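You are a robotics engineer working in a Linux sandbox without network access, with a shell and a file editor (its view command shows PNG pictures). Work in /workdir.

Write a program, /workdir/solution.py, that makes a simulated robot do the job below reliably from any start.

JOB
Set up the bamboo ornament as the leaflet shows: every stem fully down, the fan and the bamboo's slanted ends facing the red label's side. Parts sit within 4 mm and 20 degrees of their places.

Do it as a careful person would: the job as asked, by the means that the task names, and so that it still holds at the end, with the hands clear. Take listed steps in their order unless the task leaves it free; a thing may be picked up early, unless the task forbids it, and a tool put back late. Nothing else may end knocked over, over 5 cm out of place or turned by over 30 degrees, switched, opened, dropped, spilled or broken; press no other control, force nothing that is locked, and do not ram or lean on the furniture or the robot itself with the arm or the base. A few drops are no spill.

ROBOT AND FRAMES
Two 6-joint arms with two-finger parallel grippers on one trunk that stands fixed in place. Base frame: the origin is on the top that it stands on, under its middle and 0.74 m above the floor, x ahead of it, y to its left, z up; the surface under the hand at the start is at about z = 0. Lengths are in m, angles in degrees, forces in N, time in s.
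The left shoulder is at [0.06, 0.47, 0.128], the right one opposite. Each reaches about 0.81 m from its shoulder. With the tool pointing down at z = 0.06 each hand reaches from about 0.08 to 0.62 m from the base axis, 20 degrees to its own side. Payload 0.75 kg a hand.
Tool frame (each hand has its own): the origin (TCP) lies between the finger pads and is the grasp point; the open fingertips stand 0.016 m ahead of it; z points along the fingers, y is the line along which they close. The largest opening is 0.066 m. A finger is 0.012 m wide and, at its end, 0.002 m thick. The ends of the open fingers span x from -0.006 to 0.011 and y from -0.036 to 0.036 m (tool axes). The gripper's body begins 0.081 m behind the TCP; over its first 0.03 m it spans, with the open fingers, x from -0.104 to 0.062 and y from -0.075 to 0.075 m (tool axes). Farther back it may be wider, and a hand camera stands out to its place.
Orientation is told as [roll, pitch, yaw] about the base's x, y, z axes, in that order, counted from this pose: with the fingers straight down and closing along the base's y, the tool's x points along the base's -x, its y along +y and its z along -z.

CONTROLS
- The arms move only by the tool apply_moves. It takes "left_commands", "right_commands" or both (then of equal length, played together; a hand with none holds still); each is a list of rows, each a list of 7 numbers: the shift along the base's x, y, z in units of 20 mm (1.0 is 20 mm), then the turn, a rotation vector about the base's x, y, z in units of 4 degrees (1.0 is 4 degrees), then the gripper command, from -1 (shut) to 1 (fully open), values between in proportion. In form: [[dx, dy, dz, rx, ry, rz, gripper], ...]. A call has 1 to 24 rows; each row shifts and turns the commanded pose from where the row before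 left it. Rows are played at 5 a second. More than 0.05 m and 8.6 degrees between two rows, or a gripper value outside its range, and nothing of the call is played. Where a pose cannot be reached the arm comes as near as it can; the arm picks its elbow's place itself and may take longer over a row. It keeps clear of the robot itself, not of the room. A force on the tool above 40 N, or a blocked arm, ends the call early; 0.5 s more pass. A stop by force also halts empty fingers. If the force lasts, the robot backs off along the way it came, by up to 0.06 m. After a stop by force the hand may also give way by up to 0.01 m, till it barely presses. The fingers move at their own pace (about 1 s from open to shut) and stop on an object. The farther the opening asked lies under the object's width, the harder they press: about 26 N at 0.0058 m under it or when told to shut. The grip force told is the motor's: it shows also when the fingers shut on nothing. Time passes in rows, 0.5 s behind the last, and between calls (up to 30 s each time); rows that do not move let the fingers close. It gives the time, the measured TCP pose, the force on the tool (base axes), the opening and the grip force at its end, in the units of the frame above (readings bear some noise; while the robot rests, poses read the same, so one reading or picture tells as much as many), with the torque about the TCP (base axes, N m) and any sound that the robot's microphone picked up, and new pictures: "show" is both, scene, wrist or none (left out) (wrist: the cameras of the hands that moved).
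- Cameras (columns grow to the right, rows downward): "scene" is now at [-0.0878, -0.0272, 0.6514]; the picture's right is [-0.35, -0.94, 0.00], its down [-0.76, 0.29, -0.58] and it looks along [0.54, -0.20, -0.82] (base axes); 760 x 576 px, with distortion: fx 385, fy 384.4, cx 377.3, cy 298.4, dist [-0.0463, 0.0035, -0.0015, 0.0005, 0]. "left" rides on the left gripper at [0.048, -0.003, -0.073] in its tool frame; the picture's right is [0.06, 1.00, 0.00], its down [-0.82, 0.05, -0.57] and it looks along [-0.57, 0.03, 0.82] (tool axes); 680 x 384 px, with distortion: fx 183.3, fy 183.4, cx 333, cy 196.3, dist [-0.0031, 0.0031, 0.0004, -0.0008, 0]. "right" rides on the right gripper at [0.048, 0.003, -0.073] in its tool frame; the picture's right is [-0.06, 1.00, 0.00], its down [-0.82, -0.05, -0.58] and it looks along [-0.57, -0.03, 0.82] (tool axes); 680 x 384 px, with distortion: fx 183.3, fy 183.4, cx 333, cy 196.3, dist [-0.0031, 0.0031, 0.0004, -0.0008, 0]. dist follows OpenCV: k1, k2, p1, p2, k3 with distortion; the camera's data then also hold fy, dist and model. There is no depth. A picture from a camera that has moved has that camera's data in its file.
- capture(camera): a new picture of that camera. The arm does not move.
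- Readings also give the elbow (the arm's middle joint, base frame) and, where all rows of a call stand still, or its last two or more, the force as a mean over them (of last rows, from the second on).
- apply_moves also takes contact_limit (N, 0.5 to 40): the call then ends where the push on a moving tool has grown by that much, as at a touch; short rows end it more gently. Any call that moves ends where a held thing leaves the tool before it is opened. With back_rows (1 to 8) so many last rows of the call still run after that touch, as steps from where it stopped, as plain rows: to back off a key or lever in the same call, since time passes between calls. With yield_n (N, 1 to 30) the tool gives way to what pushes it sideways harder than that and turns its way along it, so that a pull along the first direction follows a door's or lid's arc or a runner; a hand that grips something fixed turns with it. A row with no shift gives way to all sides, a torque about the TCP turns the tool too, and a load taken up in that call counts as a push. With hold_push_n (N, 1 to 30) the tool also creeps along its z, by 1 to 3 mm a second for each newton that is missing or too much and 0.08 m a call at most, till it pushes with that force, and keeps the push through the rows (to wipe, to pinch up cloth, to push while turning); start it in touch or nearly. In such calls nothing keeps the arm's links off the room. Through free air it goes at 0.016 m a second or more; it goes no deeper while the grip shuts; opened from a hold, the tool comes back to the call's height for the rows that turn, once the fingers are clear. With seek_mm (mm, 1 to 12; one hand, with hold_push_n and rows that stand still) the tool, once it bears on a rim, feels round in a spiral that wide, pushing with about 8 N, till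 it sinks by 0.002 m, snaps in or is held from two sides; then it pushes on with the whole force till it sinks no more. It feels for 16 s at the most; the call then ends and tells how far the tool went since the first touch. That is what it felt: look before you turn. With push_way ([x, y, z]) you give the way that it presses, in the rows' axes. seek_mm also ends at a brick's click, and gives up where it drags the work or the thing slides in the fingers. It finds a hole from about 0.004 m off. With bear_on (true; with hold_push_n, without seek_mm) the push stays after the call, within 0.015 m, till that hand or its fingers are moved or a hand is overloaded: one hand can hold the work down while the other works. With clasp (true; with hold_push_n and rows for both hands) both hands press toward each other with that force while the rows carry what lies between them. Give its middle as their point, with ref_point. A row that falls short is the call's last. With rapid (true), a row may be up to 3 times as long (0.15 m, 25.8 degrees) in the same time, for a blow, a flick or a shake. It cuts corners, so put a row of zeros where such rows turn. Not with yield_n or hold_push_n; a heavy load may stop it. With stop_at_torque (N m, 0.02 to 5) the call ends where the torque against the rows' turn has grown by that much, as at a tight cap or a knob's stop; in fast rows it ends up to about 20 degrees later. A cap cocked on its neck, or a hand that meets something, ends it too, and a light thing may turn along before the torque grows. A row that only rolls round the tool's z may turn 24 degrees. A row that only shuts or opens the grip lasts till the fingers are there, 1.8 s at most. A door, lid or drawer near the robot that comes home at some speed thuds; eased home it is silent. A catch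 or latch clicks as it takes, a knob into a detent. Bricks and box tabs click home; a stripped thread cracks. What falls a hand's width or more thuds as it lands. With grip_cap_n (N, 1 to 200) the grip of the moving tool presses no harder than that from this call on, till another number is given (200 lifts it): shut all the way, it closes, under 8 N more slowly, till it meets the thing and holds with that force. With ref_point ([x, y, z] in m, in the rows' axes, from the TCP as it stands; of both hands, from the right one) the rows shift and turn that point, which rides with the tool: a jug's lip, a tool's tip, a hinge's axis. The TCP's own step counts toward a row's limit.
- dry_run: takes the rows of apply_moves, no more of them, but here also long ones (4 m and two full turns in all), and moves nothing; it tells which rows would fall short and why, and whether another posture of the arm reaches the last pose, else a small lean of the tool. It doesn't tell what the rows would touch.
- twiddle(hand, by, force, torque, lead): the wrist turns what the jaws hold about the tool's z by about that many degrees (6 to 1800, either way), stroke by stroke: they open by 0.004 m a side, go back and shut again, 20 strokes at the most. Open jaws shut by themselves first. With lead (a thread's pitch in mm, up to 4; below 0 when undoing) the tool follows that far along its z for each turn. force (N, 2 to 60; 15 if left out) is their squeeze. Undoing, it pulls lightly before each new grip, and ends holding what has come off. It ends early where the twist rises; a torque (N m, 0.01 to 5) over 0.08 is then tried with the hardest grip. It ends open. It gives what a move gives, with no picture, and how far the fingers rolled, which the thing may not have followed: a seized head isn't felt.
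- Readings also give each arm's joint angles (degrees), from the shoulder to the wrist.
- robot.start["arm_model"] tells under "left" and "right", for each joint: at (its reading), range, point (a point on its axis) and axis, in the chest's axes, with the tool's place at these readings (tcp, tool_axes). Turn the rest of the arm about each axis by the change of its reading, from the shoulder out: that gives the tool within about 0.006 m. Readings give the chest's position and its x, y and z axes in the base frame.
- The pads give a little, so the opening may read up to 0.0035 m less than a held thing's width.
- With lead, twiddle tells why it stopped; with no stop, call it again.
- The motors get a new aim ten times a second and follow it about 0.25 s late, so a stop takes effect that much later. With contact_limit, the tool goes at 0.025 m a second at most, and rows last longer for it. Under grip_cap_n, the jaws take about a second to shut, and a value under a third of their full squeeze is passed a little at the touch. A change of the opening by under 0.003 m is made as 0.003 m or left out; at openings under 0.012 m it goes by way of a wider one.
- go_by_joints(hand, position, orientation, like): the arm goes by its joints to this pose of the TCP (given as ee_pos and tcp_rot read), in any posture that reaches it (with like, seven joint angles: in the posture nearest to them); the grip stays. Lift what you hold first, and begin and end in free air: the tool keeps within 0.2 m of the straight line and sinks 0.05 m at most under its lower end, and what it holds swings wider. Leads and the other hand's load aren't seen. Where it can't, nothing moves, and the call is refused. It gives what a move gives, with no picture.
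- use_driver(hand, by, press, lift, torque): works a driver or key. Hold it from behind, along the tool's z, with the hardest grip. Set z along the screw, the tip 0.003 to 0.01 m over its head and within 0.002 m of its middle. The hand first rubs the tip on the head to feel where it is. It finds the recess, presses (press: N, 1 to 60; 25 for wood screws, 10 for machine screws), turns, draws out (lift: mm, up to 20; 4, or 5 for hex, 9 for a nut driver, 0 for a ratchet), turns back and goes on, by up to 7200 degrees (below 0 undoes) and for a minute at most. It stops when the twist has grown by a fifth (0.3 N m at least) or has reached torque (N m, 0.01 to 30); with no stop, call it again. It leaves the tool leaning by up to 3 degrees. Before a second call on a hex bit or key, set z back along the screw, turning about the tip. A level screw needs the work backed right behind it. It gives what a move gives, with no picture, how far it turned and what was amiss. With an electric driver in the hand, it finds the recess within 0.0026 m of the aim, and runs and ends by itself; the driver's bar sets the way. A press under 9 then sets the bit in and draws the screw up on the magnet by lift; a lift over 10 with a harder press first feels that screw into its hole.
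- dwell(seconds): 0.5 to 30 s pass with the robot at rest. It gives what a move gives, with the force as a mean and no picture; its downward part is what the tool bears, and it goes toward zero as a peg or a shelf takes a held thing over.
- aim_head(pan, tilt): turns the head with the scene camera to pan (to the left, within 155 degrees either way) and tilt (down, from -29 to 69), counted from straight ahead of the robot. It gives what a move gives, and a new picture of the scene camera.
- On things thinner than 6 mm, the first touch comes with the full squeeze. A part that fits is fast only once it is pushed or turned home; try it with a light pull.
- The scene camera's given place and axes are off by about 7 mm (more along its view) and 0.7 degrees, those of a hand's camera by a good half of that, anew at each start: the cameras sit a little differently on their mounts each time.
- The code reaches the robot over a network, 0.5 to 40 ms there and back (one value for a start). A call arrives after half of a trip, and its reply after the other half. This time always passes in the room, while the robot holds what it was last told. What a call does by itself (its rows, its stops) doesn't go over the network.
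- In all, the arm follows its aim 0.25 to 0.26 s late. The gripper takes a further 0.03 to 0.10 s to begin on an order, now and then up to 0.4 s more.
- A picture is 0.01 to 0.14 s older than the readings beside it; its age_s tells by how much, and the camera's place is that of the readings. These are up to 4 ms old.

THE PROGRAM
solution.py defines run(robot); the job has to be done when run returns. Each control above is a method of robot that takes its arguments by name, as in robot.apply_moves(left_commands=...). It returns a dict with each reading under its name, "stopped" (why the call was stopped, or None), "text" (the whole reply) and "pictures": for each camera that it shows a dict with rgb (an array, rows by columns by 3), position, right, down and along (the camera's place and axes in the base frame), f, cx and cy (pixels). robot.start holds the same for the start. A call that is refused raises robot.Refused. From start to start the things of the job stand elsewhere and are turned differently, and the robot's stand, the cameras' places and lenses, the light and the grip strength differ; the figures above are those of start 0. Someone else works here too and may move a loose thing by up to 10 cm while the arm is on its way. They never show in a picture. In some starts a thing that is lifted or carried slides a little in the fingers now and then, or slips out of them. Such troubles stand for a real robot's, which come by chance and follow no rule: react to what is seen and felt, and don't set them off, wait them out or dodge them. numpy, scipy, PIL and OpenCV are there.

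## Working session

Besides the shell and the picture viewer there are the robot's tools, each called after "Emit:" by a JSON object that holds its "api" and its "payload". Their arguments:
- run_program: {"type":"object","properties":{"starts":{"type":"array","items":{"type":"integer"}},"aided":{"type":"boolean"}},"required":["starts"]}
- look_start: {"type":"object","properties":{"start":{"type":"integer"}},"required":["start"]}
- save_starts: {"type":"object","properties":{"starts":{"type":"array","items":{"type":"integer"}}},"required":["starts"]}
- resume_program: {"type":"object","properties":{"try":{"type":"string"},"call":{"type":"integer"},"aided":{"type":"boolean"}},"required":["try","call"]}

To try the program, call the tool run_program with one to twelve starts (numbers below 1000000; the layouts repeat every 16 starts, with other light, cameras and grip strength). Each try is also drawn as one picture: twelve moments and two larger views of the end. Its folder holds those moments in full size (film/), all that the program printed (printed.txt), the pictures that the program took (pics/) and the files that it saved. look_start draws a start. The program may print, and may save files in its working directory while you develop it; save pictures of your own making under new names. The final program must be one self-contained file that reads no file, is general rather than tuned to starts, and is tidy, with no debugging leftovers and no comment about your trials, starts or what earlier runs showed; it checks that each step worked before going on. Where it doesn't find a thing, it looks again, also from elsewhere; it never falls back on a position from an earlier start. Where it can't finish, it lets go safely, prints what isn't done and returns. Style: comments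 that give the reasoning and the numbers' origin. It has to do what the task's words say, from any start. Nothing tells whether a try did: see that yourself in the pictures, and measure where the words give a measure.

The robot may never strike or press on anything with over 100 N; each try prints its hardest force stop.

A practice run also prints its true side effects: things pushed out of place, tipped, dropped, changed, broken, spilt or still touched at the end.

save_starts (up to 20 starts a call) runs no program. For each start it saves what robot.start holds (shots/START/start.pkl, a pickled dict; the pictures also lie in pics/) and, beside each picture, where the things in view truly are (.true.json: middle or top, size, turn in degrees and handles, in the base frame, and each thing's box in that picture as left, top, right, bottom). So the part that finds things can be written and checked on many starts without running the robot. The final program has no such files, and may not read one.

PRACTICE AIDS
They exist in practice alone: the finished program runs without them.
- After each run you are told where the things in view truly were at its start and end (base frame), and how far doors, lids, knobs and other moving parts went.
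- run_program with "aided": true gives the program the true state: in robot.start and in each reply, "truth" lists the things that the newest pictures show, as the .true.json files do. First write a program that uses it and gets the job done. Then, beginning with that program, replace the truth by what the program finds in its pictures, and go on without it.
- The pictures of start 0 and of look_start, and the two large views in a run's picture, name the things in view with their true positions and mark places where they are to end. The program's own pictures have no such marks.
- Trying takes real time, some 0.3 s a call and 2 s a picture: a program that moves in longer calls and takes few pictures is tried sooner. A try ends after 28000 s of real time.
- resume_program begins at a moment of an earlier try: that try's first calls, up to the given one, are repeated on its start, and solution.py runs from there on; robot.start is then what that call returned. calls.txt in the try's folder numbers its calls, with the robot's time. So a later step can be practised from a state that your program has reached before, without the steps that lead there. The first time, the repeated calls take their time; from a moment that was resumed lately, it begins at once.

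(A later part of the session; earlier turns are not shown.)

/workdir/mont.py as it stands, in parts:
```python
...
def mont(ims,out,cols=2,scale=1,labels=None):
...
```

```bash
cd /workdir; ls -la . dev runs shots | head -120; cat dev/kin.py; cat dev/e3.py
```

```text
.:
total 88
drwxr-xr-x  8 agent agent 4096 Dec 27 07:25 .
drwxr-xr-x 22 root  root  4096 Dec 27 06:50 ..
-rw-r--r--  1 agent agent  659 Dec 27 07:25 an3.py
-rw-r--r--  1 agent agent  724 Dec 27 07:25 an4.py
-rw-r--r--  1 agent agent 2018 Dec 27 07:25 an5.py
-rw-r--r--  1 agent agent 2094 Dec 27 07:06 cal1.py
-rw-r--r--  1 agent agent 2127 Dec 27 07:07 cal2.py
-rw-r--r--  1 agent agent 2038 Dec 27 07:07 cal3.py
drwxr-xr-x  2 agent agent 4096 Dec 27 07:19 dev
-rw-r--r--  1 agent agent  462 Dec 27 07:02 geo.py
-rw-r--r--  1 agent agent 1689 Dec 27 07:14 grip1.py
-rw-r--r--  1 agent agent  808 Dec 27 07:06 mont.py
drwxr-xr-x  2 agent agent 4096 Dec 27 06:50 pics
drwxr-xr-x  8 agent agent 4096 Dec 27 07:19 runs
drwxr-xr-x 38 agent agent 4096 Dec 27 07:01 shots
-rw-r--r--  1 agent agent 5463 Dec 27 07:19 solution.py
drwxr-xr-x  3 agent agent 4096 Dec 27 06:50 start0
-rw-r--r--  1 agent agent  820 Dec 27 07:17 tip1.py
-rw-r--r--  1 agent agent  350 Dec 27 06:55 tl.py
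drwxr-xr-x  2 agent agent 4096 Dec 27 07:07 v
-rw-r--r--  1 agent agent 2753 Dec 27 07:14 vis0.py

dev:
total 28
drwxr-xr-x 2 agent agent 4096 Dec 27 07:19 .
drwxr-xr-x 8 agent agent 4096 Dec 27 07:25 ..
-rw-r--r-- 1 agent agent 2056 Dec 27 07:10 base.py
-rw-r--r-- 1 agent agent 1214 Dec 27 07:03 e1.py
-rw-r--r-- 1 agent agent 1847 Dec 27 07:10 e2.py
-rw-r--r-- 1 agent agent 1846 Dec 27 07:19 e3.py
-rw-r--r-- 1 agent agent 3617 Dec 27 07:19 kin.py

runs:
total 32
drwxr-xr-x 8 agent agent 4096 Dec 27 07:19 .
drwxr-xr-x 8 agent agent 4096 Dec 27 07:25 ..
drwxr-xr-x 3 agent agent 4096 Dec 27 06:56 002_start8
drwxr-xr-x 4 agent agent 4096 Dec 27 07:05 004_start0
drwxr-xr-x 4 agent agent 4096 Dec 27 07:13 005_start0
drwxr-xr-x 4 agent agent 4096 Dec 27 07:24 006_start10
drwxr-xr-x 4 agent agent 4096 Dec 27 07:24 006_start3
drwxr-xr-x 4 agent agent 4096 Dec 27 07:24 006_start8

shots:
total 152
drwxr-xr-x 38 agent agent 4096 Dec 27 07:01 .
drwxr-xr-x  8 agent agent 4096 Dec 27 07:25 ..
drwxr-xr-x  3 agent agent 4096 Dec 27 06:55 0
drwxr-xr-x  3 agent agent 4096 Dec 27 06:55 1
drwxr-xr-x  3 agent agent 4096 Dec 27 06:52 10
drwxr-xr-x  3 agent agent 4096 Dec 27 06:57 1003
drwxr-xr-x  3 agent agent 4096 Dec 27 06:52 11
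drwxr-xr-x  3 agent agent 4096 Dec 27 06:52 12
drwxr-xr-x  3 agent agent 4096 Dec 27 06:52 13
drwxr-xr-x  3 agent agent 4096 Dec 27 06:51 14
drwxr-xr-x  3 agent agent 4096 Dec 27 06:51 15
drwxr-xr-x  3 agent agent 4096 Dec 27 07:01 16
drwxr-xr-x  3 agent agent 4096 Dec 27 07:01 17
drwxr-xr-x  3 agent agent 4096 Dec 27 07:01 18
drwxr-xr-x  3 agent agent 4096 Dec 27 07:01 19
drwxr-xr-x  3 agent agent 4096 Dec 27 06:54 2
drwxr-xr-x  3 agent agent 4096 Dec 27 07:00 20
drwxr-xr-x  3 agent agent 4096 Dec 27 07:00 21
drwxr-xr-x  3 agent agent 4096 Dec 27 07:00 22
drwxr-xr-x  3 agent agent 4096 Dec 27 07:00 23
drwxr-xr-x  3 agent agent 4096 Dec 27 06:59 24
drwxr-xr-x  3 agent agent 4096 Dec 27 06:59 25
drwxr-xr-x  3 agent agent 4096 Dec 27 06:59 26
drwxr-xr-x  3 agent agent 4096 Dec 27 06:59 27
drwxr-xr-x  3 agent agent 4096 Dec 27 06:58 28
drwxr-xr-x  3 agent agent 4096 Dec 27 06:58 29
drwxr-xr-x  3 agent agent 4096 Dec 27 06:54 3
drwxr-xr-x  3 agent agent 4096 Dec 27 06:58 30
drwxr-xr-x  3 agent agent 4096 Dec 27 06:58 31
drwxr-xr-x  3 agent agent 4096 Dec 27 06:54 4
drwxr-xr-x  3 agent agent 4096 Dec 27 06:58 43
drwxr-xr-x  3 agent agent 4096 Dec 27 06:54 5
drwxr-xr-x  3 agent agent 4096 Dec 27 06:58 59
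drwxr-xr-x  3 agent agent 4096 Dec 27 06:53 6
drwxr-xr-x  3 agent agent 4096 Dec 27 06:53 7
drwxr-xr-x  3 agent agent 4096 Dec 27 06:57 75
drwxr-xr-x  3 agent agent 4096 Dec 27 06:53 8
drwxr-xr-x  3 agent agent 4096 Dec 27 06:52 9
import numpy as np, pickle, os, time, cv2
from scipy.spatial.transform import Rotation as Rot
np.set_printoptions(precision=2,suppress=True,linewidth=200)
R0=np.diag([-1.,1,-1]); Z=np.array([0,0,1.])
L1,L2,L3,BETA=.30594,.3,.19974,np.radians(11.31)
LO=np.radians([-170,-100,6,-170,10,-166]); HI=np.radians([170,67,172,170,122,166])
def rpy2R(r): return Rot.from_euler('xyz',r,degrees=True).as_matrix()@R0
def Rz(a):
    a=np.asarray(a,float); c,s,o=np.cos(a),np.sin(a),np.zeros_like(a)
    return np.stack([c,-s,o,s,c,o,o,o,o+1],-1).reshape(a.shape+(3,3))
def Ry(a):
    a=np.asarray(a,float); c,s,o=np.cos(a),np.sin(a),np.zeros_like(a)
    return np.stack([c,o,s,o,o+1,o,-s,o,c],-1).reshape(a.shape+(3,3))
def toolR(az,tilt,roll=0): return Rz(np.radians(az))@Ry(np.pi-np.radians(tilt))@Rz(np.radians(roll))
def U(az): return np.array([np.cos(np.radians(az)),np.sin(np.radians(az)),0])
SH={'right':np.array([.06,-.47,.128]),'left':np.array([.06,.47,.128])}
def chain(q,S):
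    A=Rz(q[...,0]); E=S+L1*(A@Ry(q[...,1]+BETA))[...,2]; F=A@Ry(q[...,1]+q[...,2]); W=E+L2*F[...,2]
    G=F@Rz(q[...,3]); R=G@Ry(q[...,4])@Rz(q[...,5])
    return W+L3*R[...,2],R,E,W,A,F,G
def fk(q,S): return chain(q,S)[:2]
def axes(q,S):
    p,R,E,W,A,F,G=chain(q,S)
    return np.array([Z,A[:,1],A[:,1],F[:,2],G[:,1],R[:,2]]),np.array([S,S,E,W,W,W]),p,R
def jac(q,S):
    a,o,p,R=axes(q,S); return np.vstack([np.cross(a,p-o).T,a.T])
def ik(p,R,S):
    W=p-L3*R[...,2]-S; q1=np.arctan2(W[...,1],W[...,0]); r=np.hypot(W[...,0],W[...,1]); D=np.linalg.norm(W,axis=-1)
    c=(D*D-L1*L1-L2*L2)/(2*L1*L2); b=np.arccos(np.clip(c,-1,1))
    a=np.arctan2(r,W[...,2])-np.arctan2(L2*np.sin(b),L1+L2*np.cos(b))
    M=np.swapaxes(Rz(q1)@Ry(a+b),-1,-2)@R
    q=np.stack([q1,a-BETA,b+BETA,np.arctan2(M[...,1,2],M[...,0,2]),np.arccos(np.clip(M[...,2,2],-1,1)),np.arctan2(M[...,2,1],-M[...,2,0])],-1)
    return q,(c<.96)&(q>LO).all(-1)&(q<HI).all(-1)
LOG=[]
class A:
    def __init__(s,robot,side):
        s.r=robot; s.side=side; s.S=SH[side]; s.upd(robot.start); s.qc=s.q.copy(); s.g=1.
    def upd(s,d):
        s.d=d; s.p=np.array(d[s.side+'_ee_pos']); s.R=rpy2R(d[s.side+'_tcp_rot']); s.q=ik(s.p,s.R,s.S)[0]; s.F=np.array(d[s.side+'_wrist_force']); s.T=np.array(d[s.side+'_ft_torque']); s.w=d[s.side+'_gripper_width']
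    def path(s,qs,g=None,tag='',hold=0,show='none',quiet=False,**k):
        if g is not None: s.g=g
        rows=[]; p0,R_0=fk(s.qc,s.S)
        for q in qs:
            p,R=fk(q,s.S); rows.append(list((p-p0)/.02)+list(Rot.from_matrix(R@R_0.T).as_rotvec(degrees=True)/4)+[s.g]); p0,R_0=p,R
        rows+=[[0]*6+[s.g]]*hold; s.qc=np.array(qs[-1])
        while rows:
            d=s.r.apply_moves(**{s.side+'_commands':[list(map(float,r)) for r in rows[:24]]},show=show if len(rows)<=24 else 'none',**k); rows=rows[24:]
            s.upd(d); LOG.append((tag,s.side,s.qc.copy(),s.q.copy(),d))
        if not quiet: print(tag,'t',d['time'],'e',np.degrees(s.qc-s.q),'F',s.F,'q',np.degrees(s.q).round(),'w',s.w,d[s.side+'_grasp_force'],d['stopped'],d.get('heard',''))
        return d
    def goq(s,q,step=.04,astep=8,**k):
        T=np.linspace(0,1,41)[:,None]; P,R=fk(s.qc+T*(q-s.qc),s.S)
        dp=np.linalg.norm(np.diff(P,axis=0),axis=1).max()*40; da=np.degrees(Rot.from_matrix(R[1:]@np.swapaxes(R[:-1],1,2)).magnitude().max())*40
        n=int(max(1,np.ceil(dp/step),np.ceil(da/astep),np.ceil(np.degrees(np.abs(q-s.qc).max())/12)))
        return s.path(s.qc+np.linspace(0,1,n+1)[1:,None]*(q-s.qc),**k)
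def dump(robot): pickle.dump((robot.start,LOG),open('log.pkl','wb'))
def run(robot):
    try: main(robot)
    finally: dump(robot)
def main(robot):
    th={t['name']:t for t in robot.start['truth']}
    b=np.array(th['ornament base']['centre']); b[2]=.066
    rng=np.random.default_rng(1)
    pts=np.array([[0,0,.016],[.062,0,-.07],[-.104,0,-.095],[0,.075,-.08],[0,-.075,-.08],[0,.04,.016],[0,-.04,.016],[0,0,-.23],[-.11,0,-.14],[.05,0,-.2],[-.05,0,-.2],[0,.05,-.2],[0,-.05,-.2]])
    def ok(q,S):
        p,R,E,W=chain(q,S)[:4]; X=np.vstack([p+pts@R.T,E+np.linspace(0,1,5)[:,None]*(W-E)-.04*Z])
        lo=np.where(X[:,1]>-.07,.22,.16)
        return (X[:,2]>lo).all() and ((X[:,0]<.46)|(X[:,2]>.31)).all() and (np.hypot(X[:,0],X[:,1])>.13).all() and (np.hypot(X[:,0]-S[0],X[:,1]-S[1])[:len(pts)]>.14).all()
    for side,n in (('right',30),('left',12)):
        a=A(robot,side); home=a.q.copy()
        if side=='left': a.goq(ik(np.array([.3,.3,.32]),toolR(-30,0),a.S)[0])
        k=0; tries=0
        while k<n and tries<200000:
            tries+=1
            R=toolR(rng.uniform(-180,180),rng.uniform(0,70),rng.uniform(-180,180) if rng.random()<.5 else 0)
            ray=R@(np.array([-.3,0,.95])+[rng.uniform(-.15,.15),rng.uniform(-.6,.6),0]); ray/=np.linalg.norm(ray)
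            if ray[2]>-.55: continue
            p=b-ray*rng.uniform(.15,.33)-R@[.048,0,-.073]
            q,f=ik(p,R,a.S)
            if not f or not ok(q,a.S) or q[4]<.3: continue
            if not all(ok(a.qc+t*(q-a.qc),a.S) for t in np.linspace(.1,1,16)): continue
            a.goq(q,hold=2,show='wrist',tag='cal'); k+=1
        q,f=ik(np.array([.3,a.S[1]*.6,.32]),toolR(-np.sign(a.S[1])*30,0),a.S); a.goq(q)
        if side=='right':
            q,f=ik(b+[0,-.05,.12],toolR(70,35),a.S); a.goq(q,hold=3)
            for j in range(6):
                for s in [1]*4+[-1]*8+[1]*4:
                    q=a.qc.copy(); q[j]+=s*np.radians(.25); a.goq(q,tag=f'j{j}',quiet=True)
            a.goq(home)
```

```bash
cd /workdir; cat tl.py geo.py mont.py vis0.py an4.py an5.py
```

```text
import json,pickle,glob
def truth(i):
    th=[]
    for c in ['scene','right','left']:
        for t in json.load(open(f'shots/{i}/pics/000_{c}.true.json'))['things']:
            if not any(t['name']==u['name'] and t['centre']==u['centre'] for u in th): th.append(t)
    return th
def start(i): return pickle.load(open(f'shots/{i}/start.pkl','rb'))
import numpy as np,cv2
def camRt(p):
    R=np.array([p['right'],p['down'],p['along']],float).T
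    u,s,vt=np.linalg.svd(R); return u@vt,np.array(p['position'],float)
def K(p): return np.array([[p['f'],0,p['cx']],[0,p.get('fy',p['f']),p['cy']],[0,0,1.]])
def proj(p,X,Rt=None):
    R,t=Rt or camRt(p)
    Xc=(np.asarray(X,float).reshape(-1,3)-t)@R
    return cv2.projectPoints(Xc,np.zeros(3),np.zeros(3),K(p),np.array(p.get('dist',[0]*5),float))[0].reshape(-1,2)
import sys,cv2,numpy as np
def mont(ims,out,cols=2,scale=1,labels=None):
    ims=[cv2.imread(i) if isinstance(i,str) else i for i in ims]
    ims=[cv2.resize(i,None,fx=scale,fy=scale,interpolation=cv2.INTER_CUBIC if scale>1 else cv2.INTER_AREA) if scale!=1 else i.copy() for i in ims]
    h=max(i.shape[0] for i in ims); w=max(i.shape[1] for i in ims)
    rows=-(-len(ims)//cols); M=np.zeros((rows*h,cols*w,3),np.uint8)
    for k,i in enumerate(ims):
        if labels: cv2.putText(i,str(labels[k]),(4,16),0,.55,(0,0,0),3); cv2.putText(i,str(labels[k]),(4,16),0,.55,(0,255,255),1)
        M[k//cols*h:k//cols*h+i.shape[0],k%cols*w:k%cols*w+i.shape[1]]=i
    cv2.imwrite(out,M)
if __name__=='__main__':
    f=sys.argv[4:]; mont(f,sys.argv[1],int(sys.argv[2]),float(sys.argv[3]),[x.split('/')[-1] for x in f])
import numpy as np,cv2
from geo import *
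from scipy.optimize import least_squares
from scipy.spatial.transform import Rotation as Rot
from scipy.ndimage import map_coordinates
HB=np.array([[17,-2],[-17,-2],[0,33],[-51,37],[51,37],[-55,-15],[55,-15],[-28,-53],[28,-53]])/1000.; HR=np.array([14.3]*3+[6.3]*6)/1000; ZT=.066
def rays(p,uv):
    n=cv2.undistortPoints(np.asarray(uv,float).reshape(-1,1,2),K(p),np.array(p['dist'])).reshape(-1,2)
    return np.c_[n,np.ones(len(n))]
def holes(p):
    g=p['rgb'].astype(np.float32).mean(2); Hh,W=g.shape
    bg=cv2.morphologyEx(g,cv2.MORPH_CLOSE,cv2.getStructuringElement(cv2.MORPH_RECT,(51,51)))
    m=((g<.62*bg)&(bg>110)).astype(np.uint8)
    out=[]
    for c in cv2.findContours(m,cv2.RETR_LIST,cv2.CHAIN_APPROX_NONE)[0]:
        if len(c)<8: continue
        (x,y),(a,b),an=cv2.fitEllipse(c)
        ar=cv2.contourArea(c)
        if not(.85<ar/(np.pi*a*b/4+1e-9)<1.15) or a/b<.3 or b>90: continue
        if not m[int(np.clip(y,0,Hh-1)),int(np.clip(x,0,W-1))]: continue
        t=np.linspace(0,2*np.pi,32,endpoint=False); an=np.radians(an); Rm=np.array([[np.cos(an),-np.sin(an)],[np.sin(an),np.cos(an)]])
        P=np.c_[a/2*np.cos(t),b/2*np.sin(t)]@Rm.T+[x,y]; N=np.c_[np.cos(t)/a,np.sin(t)/b]@Rm.T; N/=np.linalg.norm(N,axis=1)[:,None]
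        s=np.arange(-2,3.01,.25); Q=P[:,None]+N[:,None]*s[None,:,None]
        v=map_coordinates(g,[Q[...,1],Q[...,0]],order=1); d=np.maximum(np.diff(v,axis=1),0)**2
        e=(d*(s[1:]-.125)).sum(1)/(d.sum(1)+1e-9)
        out.append(P+N*e[:,None])
    return out
def campose(p,cb,yaw):
    Rb=Rot.from_euler('z',yaw,degrees=True).as_matrix(); cb=np.array([cb[0],cb[1],0]); R,t=camRt(p); L=[]
    for P in holes(p):
        r0=rays(p,P); r=r0@R.T; X=t+r*((ZT-t[2])/r[:,2])[:,None]; X=(X-cb)@Rb; c=X.mean(0)[:2]
        if np.abs(c).max()<.1: L.append((c,r0))
    if len(L)<4: return None
    C=np.array([l[0] for l in L]); best=None
    for c in C:
        for h in HB:
            if np.linalg.norm(c-h)>.04: continue
            D=np.linalg.norm((C-(c-h))[:,None]-HB,axis=2); sc=np.minimum(D.min(1),.012).sum()
            if best is None or sc<best[0]: best=sc,D
    if best is None: return None
    D=best[1]; o=[(D[i].argmin(),L[i][1]) for i in range(len(L)) if D[i].min()<.012]
    if len(o)<4: return None
    def res(e):
        R2=Rot.from_rotvec(e[3:]).as_matrix()@R; t2=t+e[:3]; out=[]
        for k,r in o:
            r=r@R2.T; X=t2+r*((ZT-t2[2])/r[:,2])[:,None]; X=(X-cb)@Rb
            out.append((np.linalg.norm(X[:,:2]-HB[k],axis=1)-HR[k])*1000)
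        return np.concatenate(out)
    s=least_squares(res,np.zeros(6),loss='soft_l1',f_scale=.3,x_scale=.01); e=s.x
    return Rot.from_rotvec(e[3:]).as_matrix()@R,t+e[:3],len(o),np.median(np.abs(s.fun))
import pickle,sys
from vis0 import *
sys.path.insert(0,'dev'); from kin import *
out={}
for r in ['006_start8','006_start3','006_start10']:
    st,L=pickle.load(open(f'runs/{r}/log.pkl','rb'))
    b=[t for t in st['truth'] if t['name']=='ornament base'][0]
    for side in ['right','left']:
        D=[]
        for t,s,qc,q,d in L:
            if t=='cal' and s==side:
                c=campose(d['pictures'][s],b['centre'],b['yaw'])
                if c and c[2]>=6 and c[3]<.4:
                    tau=jac(q,SH[s]).T@np.r_[d[s+'_wrist_force'],d[s+'_ft_torque']]
                    D.append((q,c[0],c[1],camRt(d['pictures'][s]),tau,qc))
        out[r,side]=D; print(r,side,len(D))
pickle.dump(out,open('v/cal.pkl','wb'))
import pickle,sys
from vis0 import *
sys.path.insert(0,'dev'); from kin import *
O=pickle.load(open('v/cal.pkl','rb'))
def grav(q,S):
    p,R,E,W=chain(q,S)[:4]; a,o,_,_=axes(q,S)
    ms=[(0.8,(S+E)/2+.2*(E-S),1),(.32,E+.4*(W-E),2),(.4,E+.85*(W-E),3),(.15,W+.04*R[:,2],4),(.6,p+R@[-.025,0,-.095],5)]
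    return np.array([sum(np.cross(c-o[j],[0,0,-9.81*m])@a[j] for m,c,k in ms if k>=j) for j in range(6)])
for (r,side),D in O.items():
    if side=='left' and len(D)<5: continue
    S=SH[side]; G=[grav(d[0],S) for d in D]
    for mode in ['off','off+b','off+b+sag','off+b+sag+tau','off+b+brot+sag']:
        def res(x):
            out=[]
            for (q,Rc,tc,(Rg,tg),tau,qc),g in zip(D,G):
                p,R=fk(q,S); Mr=R.T@Rg; Mt=(tg-p)@R
                Mr=M0r; Mt=M0t
                q2=q+x[:6]+('sag' in mode)*x[12:18]*g+('tau' in mode)*x[24:30]*tau
                p,R=fk(q2,S); Rb=Rot.from_rotvec(np.r_[x[21:23],0]*('brot' in mode)).as_matrix(); p=Rb@(p-S)+S+x[18:21]*('+b' in mode); R=Rb@R
                R2=R@Rot.from_rotvec(x[9:12]).as_matrix()@Mr; t2=p+R@(Mt+x[6:9])
                dr=Rot.from_matrix(R2@Rc.T); bc=np.array([.22,-.17,.066])
                out.append(np.r_[(t2+dr.apply(bc-tc)-bc)*1000,dr.as_rotvec(degrees=True)*2])
            return np.r_[np.concatenate(out),x[:6]/.05*.3,x[6:9]/.004*.3,x[9:12]/.007*.3,x[12:18]/.02*.3,x[18:21]/.008*.3,x[21:24]/.02*.3,x[24:]/.01*.3]
        Ms=[(fk(d[0],S)[1].T@d[3][0],(d[3][1]-fk(d[0],S)[0])@fk(d[0],S)[1]) for d in D]; M0r=Rot.from_matrix([m[0] for m in Ms]).mean().as_matrix(); M0t=np.mean([m[1] for m in Ms],0)
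        s=least_squares(res,np.zeros(30),loss='soft_l1',x_scale=.01); x=s.x; rr=s.fun[:len(D)*6].reshape(-1,6)/[1,1,1,2,2,2]
        print(r,side,f'{mode:15}',np.median(np.abs(rr),0)*1.48,'dq',np.degrees(x[:6]),'m',x[6:9]*1000,np.degrees(x[9:12]),'b',x[18:21]*1000,*(['sag',np.degrees(x[12:18])] if 'sag' in mode else []),*(['tau',np.degrees(x[24:])] if 'tau' in mode else []),*([np.degrees(x[21:23])] if 'brot' in mode else []))
```

```bash
cd /workdir; sed -i "s/if t=='cal' and s==side:/if t=='cal' and s==side and s in d['pictures']:/" an4.py; python3 an4.py; python3 an5.py
```

```text
006_start8 right 27
006_start8 left 5
006_start3 right 29
006_start3 left 11
006_start10 right 28
006_start10 left 1
006_start8 right off             [1.2  1.21 1.83 0.38 0.16 0.09] dq [ 0.38  1.29 -1.52 -1.3  -0.1   1.25] m [0.96 1.67 0.66] [ 0.27 -0.39  0.01] b [0. 0. 0.]
006_start8 right off+b           [0.45 0.27 0.51 0.18 0.18 0.08] dq [ 0.19  0.33 -0.2  -1.28 -0.28  1.04] m [1.34 1.04 0.62] [ 0.15 -0.36  0.01] b [2.41 6.17 1.5 ]
006_start8 right off+b+sag       [0.31 0.37 0.51 0.21 0.17 0.06] dq [ 0.21  0.81 -0.23 -1.3  -0.29  1.08] m [ 1.44  1.05 -0.99] [ 0.15 -0.28  0.01] b [1.87 5.1  0.12] sag [ 0.   -0.06 -0.06 -0.55 -0.41 -1.09]
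006_start8 right off+b+sag+tau   [0.29 0.44 0.55 0.21 0.16 0.1 ] dq [ 0.22  0.71 -0.13 -1.3  -0.23  1.08] m [ 1.46  1.05 -0.99] [ 0.15 -0.29  0.01] b [ 2.07  5.39 -0.19] sag [-0.   -0.05 -0.08 -0.54 -0.43 -0.84] tau [-0.07  0.    0.   -0.01 -0.02  0.15]
006_start8 right off+b+brot+sag  [0.33 0.26 0.55 0.16 0.13 0.09] dq [ 0.16  0.65 -0.17 -1.07 -0.31  1.04] m [ 1.44  0.99 -0.52] [ 0.12 -0.3   0.01] b [2.6  5.06 0.73] sag [ 0.   -0.04 -0.05 -0.41 -0.3  -1.67] [-0.22 -0.31]
006_start8 left off             [1.24 0.48 0.54 0.48 0.26 0.36] dq [ 1.49 -0.85  0.32 -2.7   0.05  2.68] m [ 0.1   3.53 -2.84] [-0.18 -0.53  0.02] b [0. 0. 0.]
006_start8 left off+b           [0.26 0.31 0.41 0.08 0.31 0.09] dq [ 0.61  0.78 -1.33 -2.75 -0.41  2.14] m [-2.16  2.73 -1.85] [-0.27 -0.31  0.02] b [ 6.85 12.88  5.35]
006_start8 left off+b+sag       [0.31 0.32 0.25 0.06 0.15 0.08] dq [ 0.5   0.4  -1.57 -2.7  -0.48  2.02] m [-2.06  2.99 -1.  ] [-0.23 -0.33  0.02] b [ 7.56 13.85  6.24] sag [-0.    0.05  0.04 -0.08  0.21 -0.98]
006_start8 left off+b+sag+tau   [0.24 0.27 0.09 0.06 0.2  0.09] dq [ 0.61  0.77 -1.55 -2.88 -0.39  2.11] m [-1.88  2.38 -3.07] [-0.3  -0.3   0.02] b [ 7.25 13.39  5.7 ] sag [ 0.    0.04 -0.03  0.16 -0.05 -0.47] tau [ 0.06  0.05 -0.03  0.15  0.02  0.39]
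006_start8 left off+b+brot+sag  [0.11 0.07 0.08 0.04 0.09 0.02] dq [ 0.78  1.14 -1.14 -2.58 -0.26  2.4 ] m [-2.18  2.33 -3.31] [-0.35 -0.25  0.03] b [ 4.92 10.09  3.52] sag [-0.   -0.14  0.06  0.08 -0.63 -0.25] [0.27 0.69]
006_start3 right off             [1.01 0.59 1.35 0.27 0.14 0.06] dq [-0.85 -0.7   0.69  0.49  1.42 -5.12] m [ 2.42 -1.89 -2.51] [ 0.16  0.08 -0.07] b [0. 0. 0.]
006_start3 right off+b           [0.18 0.15 0.25 0.18 0.11 0.05] dq [-0.62  0.05 -0.25  0.52  1.5  -4.89] m [ 1.93 -1.59 -1.15] [ 0.24  0.1  -0.07] b [-1.11 -4.9   0.54]
006_start3 right off+b+sag       [0.15 0.19 0.24 0.18 0.11 0.05] dq [-0.61  0.07 -0.22  0.51  1.52 -4.88] m [ 1.94 -1.59 -1.06] [ 0.24  0.09 -0.07] b [-1.05 -4.9   0.55] sag [-0.   -0.   -0.01  0.08 -0.03 -0.52]
006_start3 right off+b+sag+tau   [0.15 0.16 0.25 0.18 0.1  0.05] dq [-0.61  0.09 -0.26  0.51  1.53 -4.88] m [ 1.94 -1.59 -0.98] [ 0.24  0.08 -0.07] b [-1.09 -4.93  0.6 ] sag [ 0.   -0.01 -0.    0.11 -0.03 -0.43] tau [-0.01  0.    0.    0.02 -0.01 -0.04]
006_start3 right off+b+brot+sag  [0.16 0.16 0.24 0.16 0.11 0.05] dq [-0.58  0.05 -0.19  0.43  1.55 -4.85] m [ 1.99 -1.52 -1.03] [ 0.27  0.09 -0.07] b [-1.3  -4.98  0.46] sag [-0.   -0.02 -0.04  0.   -0.04 -0.55] [-0.02  0.22]
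006_start3 left off             [0.4  0.51 0.58 0.39 0.09 0.15] dq [-1.49  0.26 -0.52  2.47 -1.63 -1.93] m [-7.72  1.3   1.21] [ 0.27 -0.02 -0.04] b [0. 0. 0.]
006_start3 left off+b           [0.15 0.16 0.57 0.13 0.11 0.1 ] dq [-1.2  -0.18  0.24  2.52 -1.44 -1.71] m [-5.82  1.95  1.09] [ 0.33 -0.34 -0.05] b [-2.03 -6.06  1.31]
006_start3 left off+b+sag       [0.2  0.22 0.24 0.12 0.09 0.04] dq [-1.2  -0.11 -1.3   2.52 -1.22 -1.71] m [-5.84  1.93  0.13] [ 0.3  -0.31 -0.05] b [-2.2  -5.8   0.76] sag [ 0.    0.01  0.33 -0.26 -0.48 -0.41]
006_start3 left off+b+sag+tau   [0.14 0.18 0.26 0.1  0.1  0.05] dq [-1.21 -0.23 -1.1   2.51 -1.2  -1.72] m [-5.82  1.89  0.07] [ 0.29 -0.31 -0.05] b [-2.05 -5.82  0.59] sag [-0.    0.03  0.27 -0.23 -0.43 -0.44] tau [ 0.01  0.01 -0.02  0.09  0.02  0.09]
006_start3 left off+b+brot+sag  [0.19 0.23 0.29 0.13 0.11 0.03] dq [-1.19  0.01 -1.31  2.54 -1.22 -1.7 ] m [-5.87  1.93  0.13] [ 0.3  -0.31 -0.05] b [-2.39 -5.84  0.75] sag [ 0.    0.01  0.33 -0.23 -0.48 -0.39] [-0.12  0.  ]
006_start10 right off             [0.46 0.33 0.68 0.17 0.18 0.15] dq [-1.54 -0.53 -0.1   3.28  3.06 -1.82] m [ 3.92  4.4  -2.76] [-0.35 -0.5  -0.07] b [0. 0. 0.]
006_start10 right off+b           [0.2  0.27 0.45 0.15 0.2  0.08] dq [-1.15 -0.22 -0.16  3.33  2.76 -1.54] m [ 3.7   4.88 -2.2 ] [-0.28 -0.49 -0.07] b [ 1.2  -2.99  1.96]
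006_start10 right off+b+sag       [0.16 0.26 0.37 0.12 0.19 0.07] dq [-1.13 -0.23 -0.68  3.33  2.76 -1.52] m [ 3.74  4.92 -3.95] [-0.27 -0.4  -0.07] b [ 1.16 -3.15  0.16] sag [-0.    0.    0.14 -0.43 -0.59 -0.2 ]
006_start10 right off+b+sag+tau   [0.15 0.27 0.34 0.13 0.19 0.06] dq [-1.13 -0.23 -0.73  3.34  2.77 -1.52] m [ 3.73  4.92 -3.93] [-0.27 -0.41 -0.07] b [ 1.13 -3.21  0.13] sag [ 0.    0.01  0.15 -0.41 -0.59 -0.3 ] tau [-0.01 -0.01 -0.    0.03  0.    0.11]
006_start10 right off+b+brot+sag  [0.12 0.2  0.32 0.13 0.18 0.08] dq [-1.08 -0.06 -0.42  3.2   2.78 -1.47] m [ 3.71  5.02 -3.73] [-0.23 -0.41 -0.07] b [ 0.88 -3.23  0.26] sag [ 0.   -0.02  0.05 -0.39 -0.48 -0.26] [0.18 0.21]
```

View /workdir/start0/pics/000_scene.png

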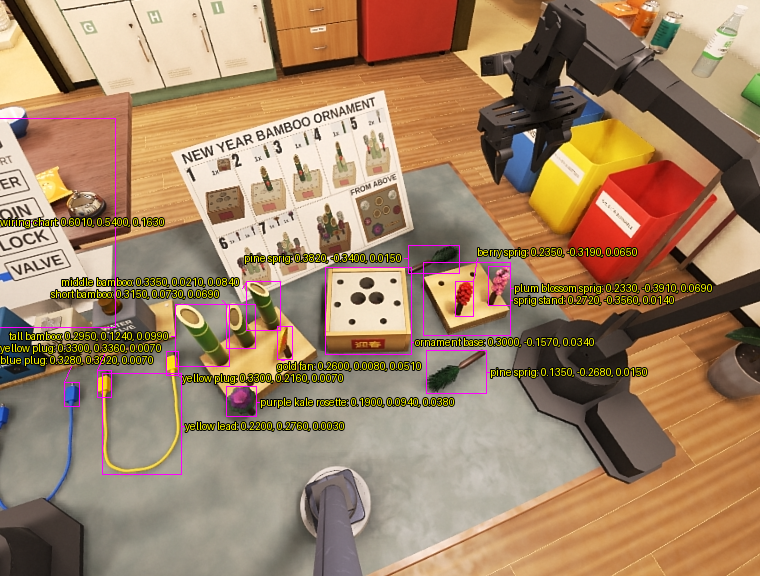

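```bash
cd /workdir; ls runs/005_start0/pics | grep png | tr '\n' ' '; cat dev/e2.py; python3 mont.py v/m.png 3 0.9 $(ls runs/005_start0/pics/*.png | grep -v scene | sed -n 3,14p)
```

```text
000_left.png 000_right.png 000_scene.png 002_right.png 003_right.png 005_right.png 007_right.png 009_right.png 013_right.png 014_right.png 017_left.png 018_left.png 020_left.png 022_left.png 023_left.png 026_left.png 028_left.png 030_right.png 031_left.png 031_scene.png 032_right.png 033_left.png 033_scene.png 034_right.png 035_left.png 035_scene.png 036_right.png 037_left.png 037_scene.png 038_right.png 039_left.png 039_scene.png def run(robot):
    try: main(robot)
    finally: dump(robot)
def main(robot):
    a=A(robot,'right'); l=A(robot,'left')
    # pine close-ups
    P=np.array([.135,-.268,0])+[.006,-.004,0]
    a.go(P+[0,0,.2],toolR(70,0))
    a.go(P+[0,0,.06]-.01*U(100),toolR(100,-20),show='wrist',tag='pine1',hold=2)
    a.go(P+[0.04,0,.035],toolR(100,-20),show='wrist',tag='pine2',hold=2)
    a.go(P+[-0.03,0,.05],toolR(100,-20),show='wrist',tag='pine3',hold=2)
    a.go(P+[0,0,.22],toolR(70,0))
    # berry / plum
    B=np.array([.235,-.355,0])
    a.go(B+[0,0,.22],toolR(0,0),show='wrist',tag='sprigs top',hold=2)
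    a.go(B+[-.03,0,.15],toolR(0,-10),show='wrist',tag='sprigs top',hold=2)
    a.go(B+[0,0,.22],toolR(0,0))
    a.go([.30,-.26,.24],toolR(90,0))
    a.go([.31,-.22,.22],toolR(150,0),show='wrist',tag='x',hold=2)
    a.go([.28,-.2,.25],toolR(55,0),show='wrist',tag='x',hold=2)
    # left: bamboos, kale, fan
    l.go([.25,.25,.28],toolR(-45,0))
    l.go([.2,.13,.24],toolR(-45,0),show='wrist',tag='l1',hold=2)
    l.go([.16,.15,.14],toolR(-45,15),show='wrist',tag='l2',hold=2)
    l.go([.15,.135,.085],toolR(-45,30),show='wrist',tag='l3',hold=2)
    l.go([.16,.15,.16],toolR(-45,15))
    l.go([.24,.07,.15],toolR(-15,35),show='wrist',tag='l4',hold=2)
    l.go([.22,.03,.13],toolR(-15,35),show='wrist',tag='l5',hold=2)
    l.go([.22,.07,.25],toolR(-45,15))
    l.go([.315,.073,.22],toolR(-45,0),show='wrist',tag='l6',hold=2)
    l.go([.3,.1,.3],toolR(-45,20))
    # the left camera looks at the right gripper
    l.go([.28,.03,.30],toolR(-75,55),show='wrist',tag='g',hold=2)
    for roll in [0,-45,-90,-135,-170]:
        a.go([.30,-.12,.22],toolR(100,0,0)@Rot.from_euler('z',roll+45 if False else roll,degrees=True).as_matrix() if roll>-100 else toolR(55,0,roll+10),show='wrist',hold=2,tag=f'r{roll}')
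        l.go(l.cp,show='both',tag=f'g{roll}')
```

View /workdir/v/m.png

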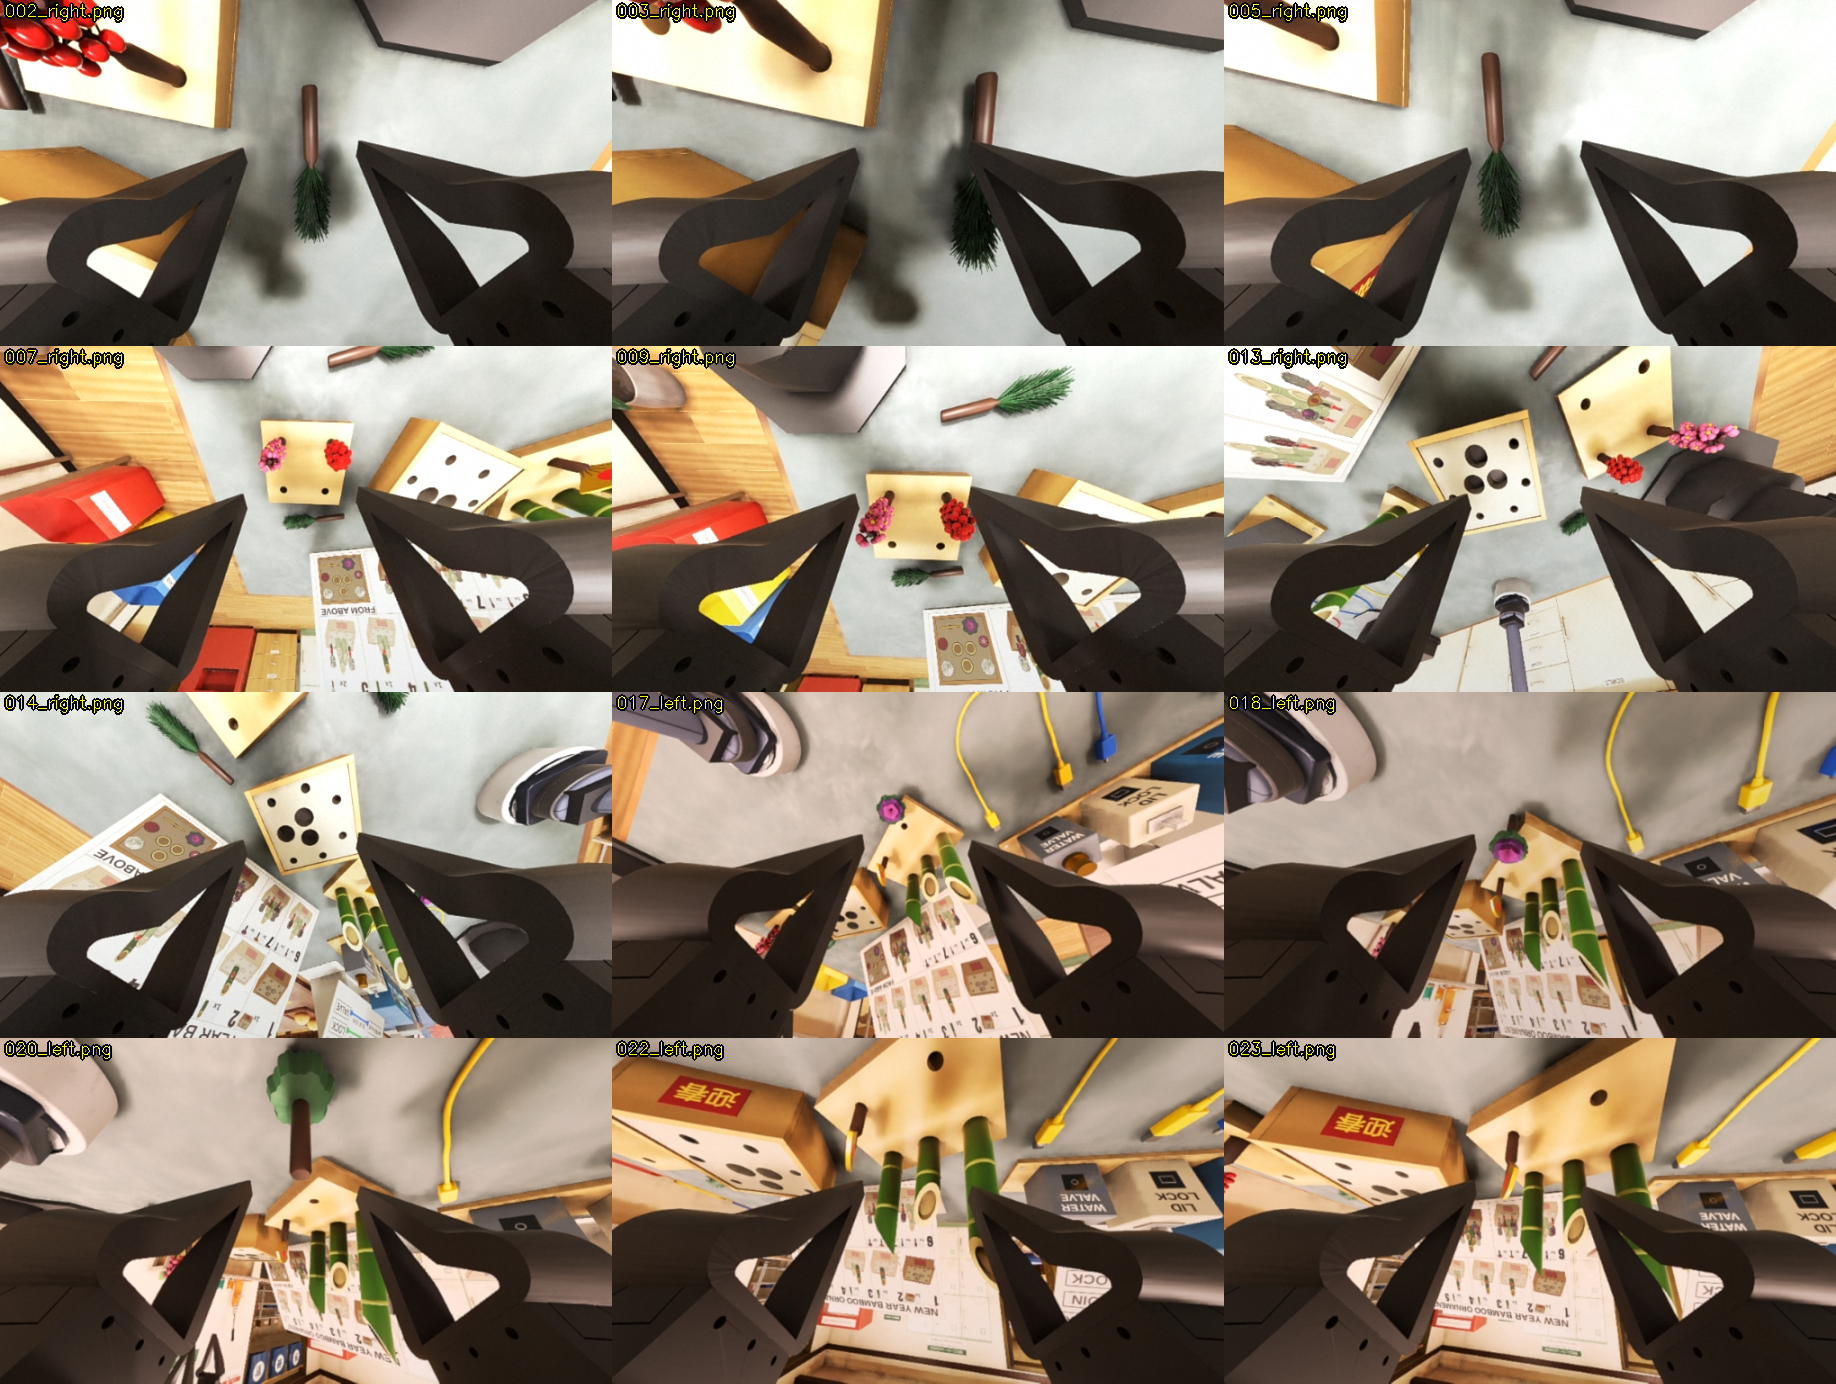

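```bash
cd /workdir; python3 - <<'E'
from mont import *
mont([f'shots/{i}/pics/000_scene.png' for i in range(16)],'v/m.png',4,0.64,list(range(16)))
E
```

```text
(no output)
```

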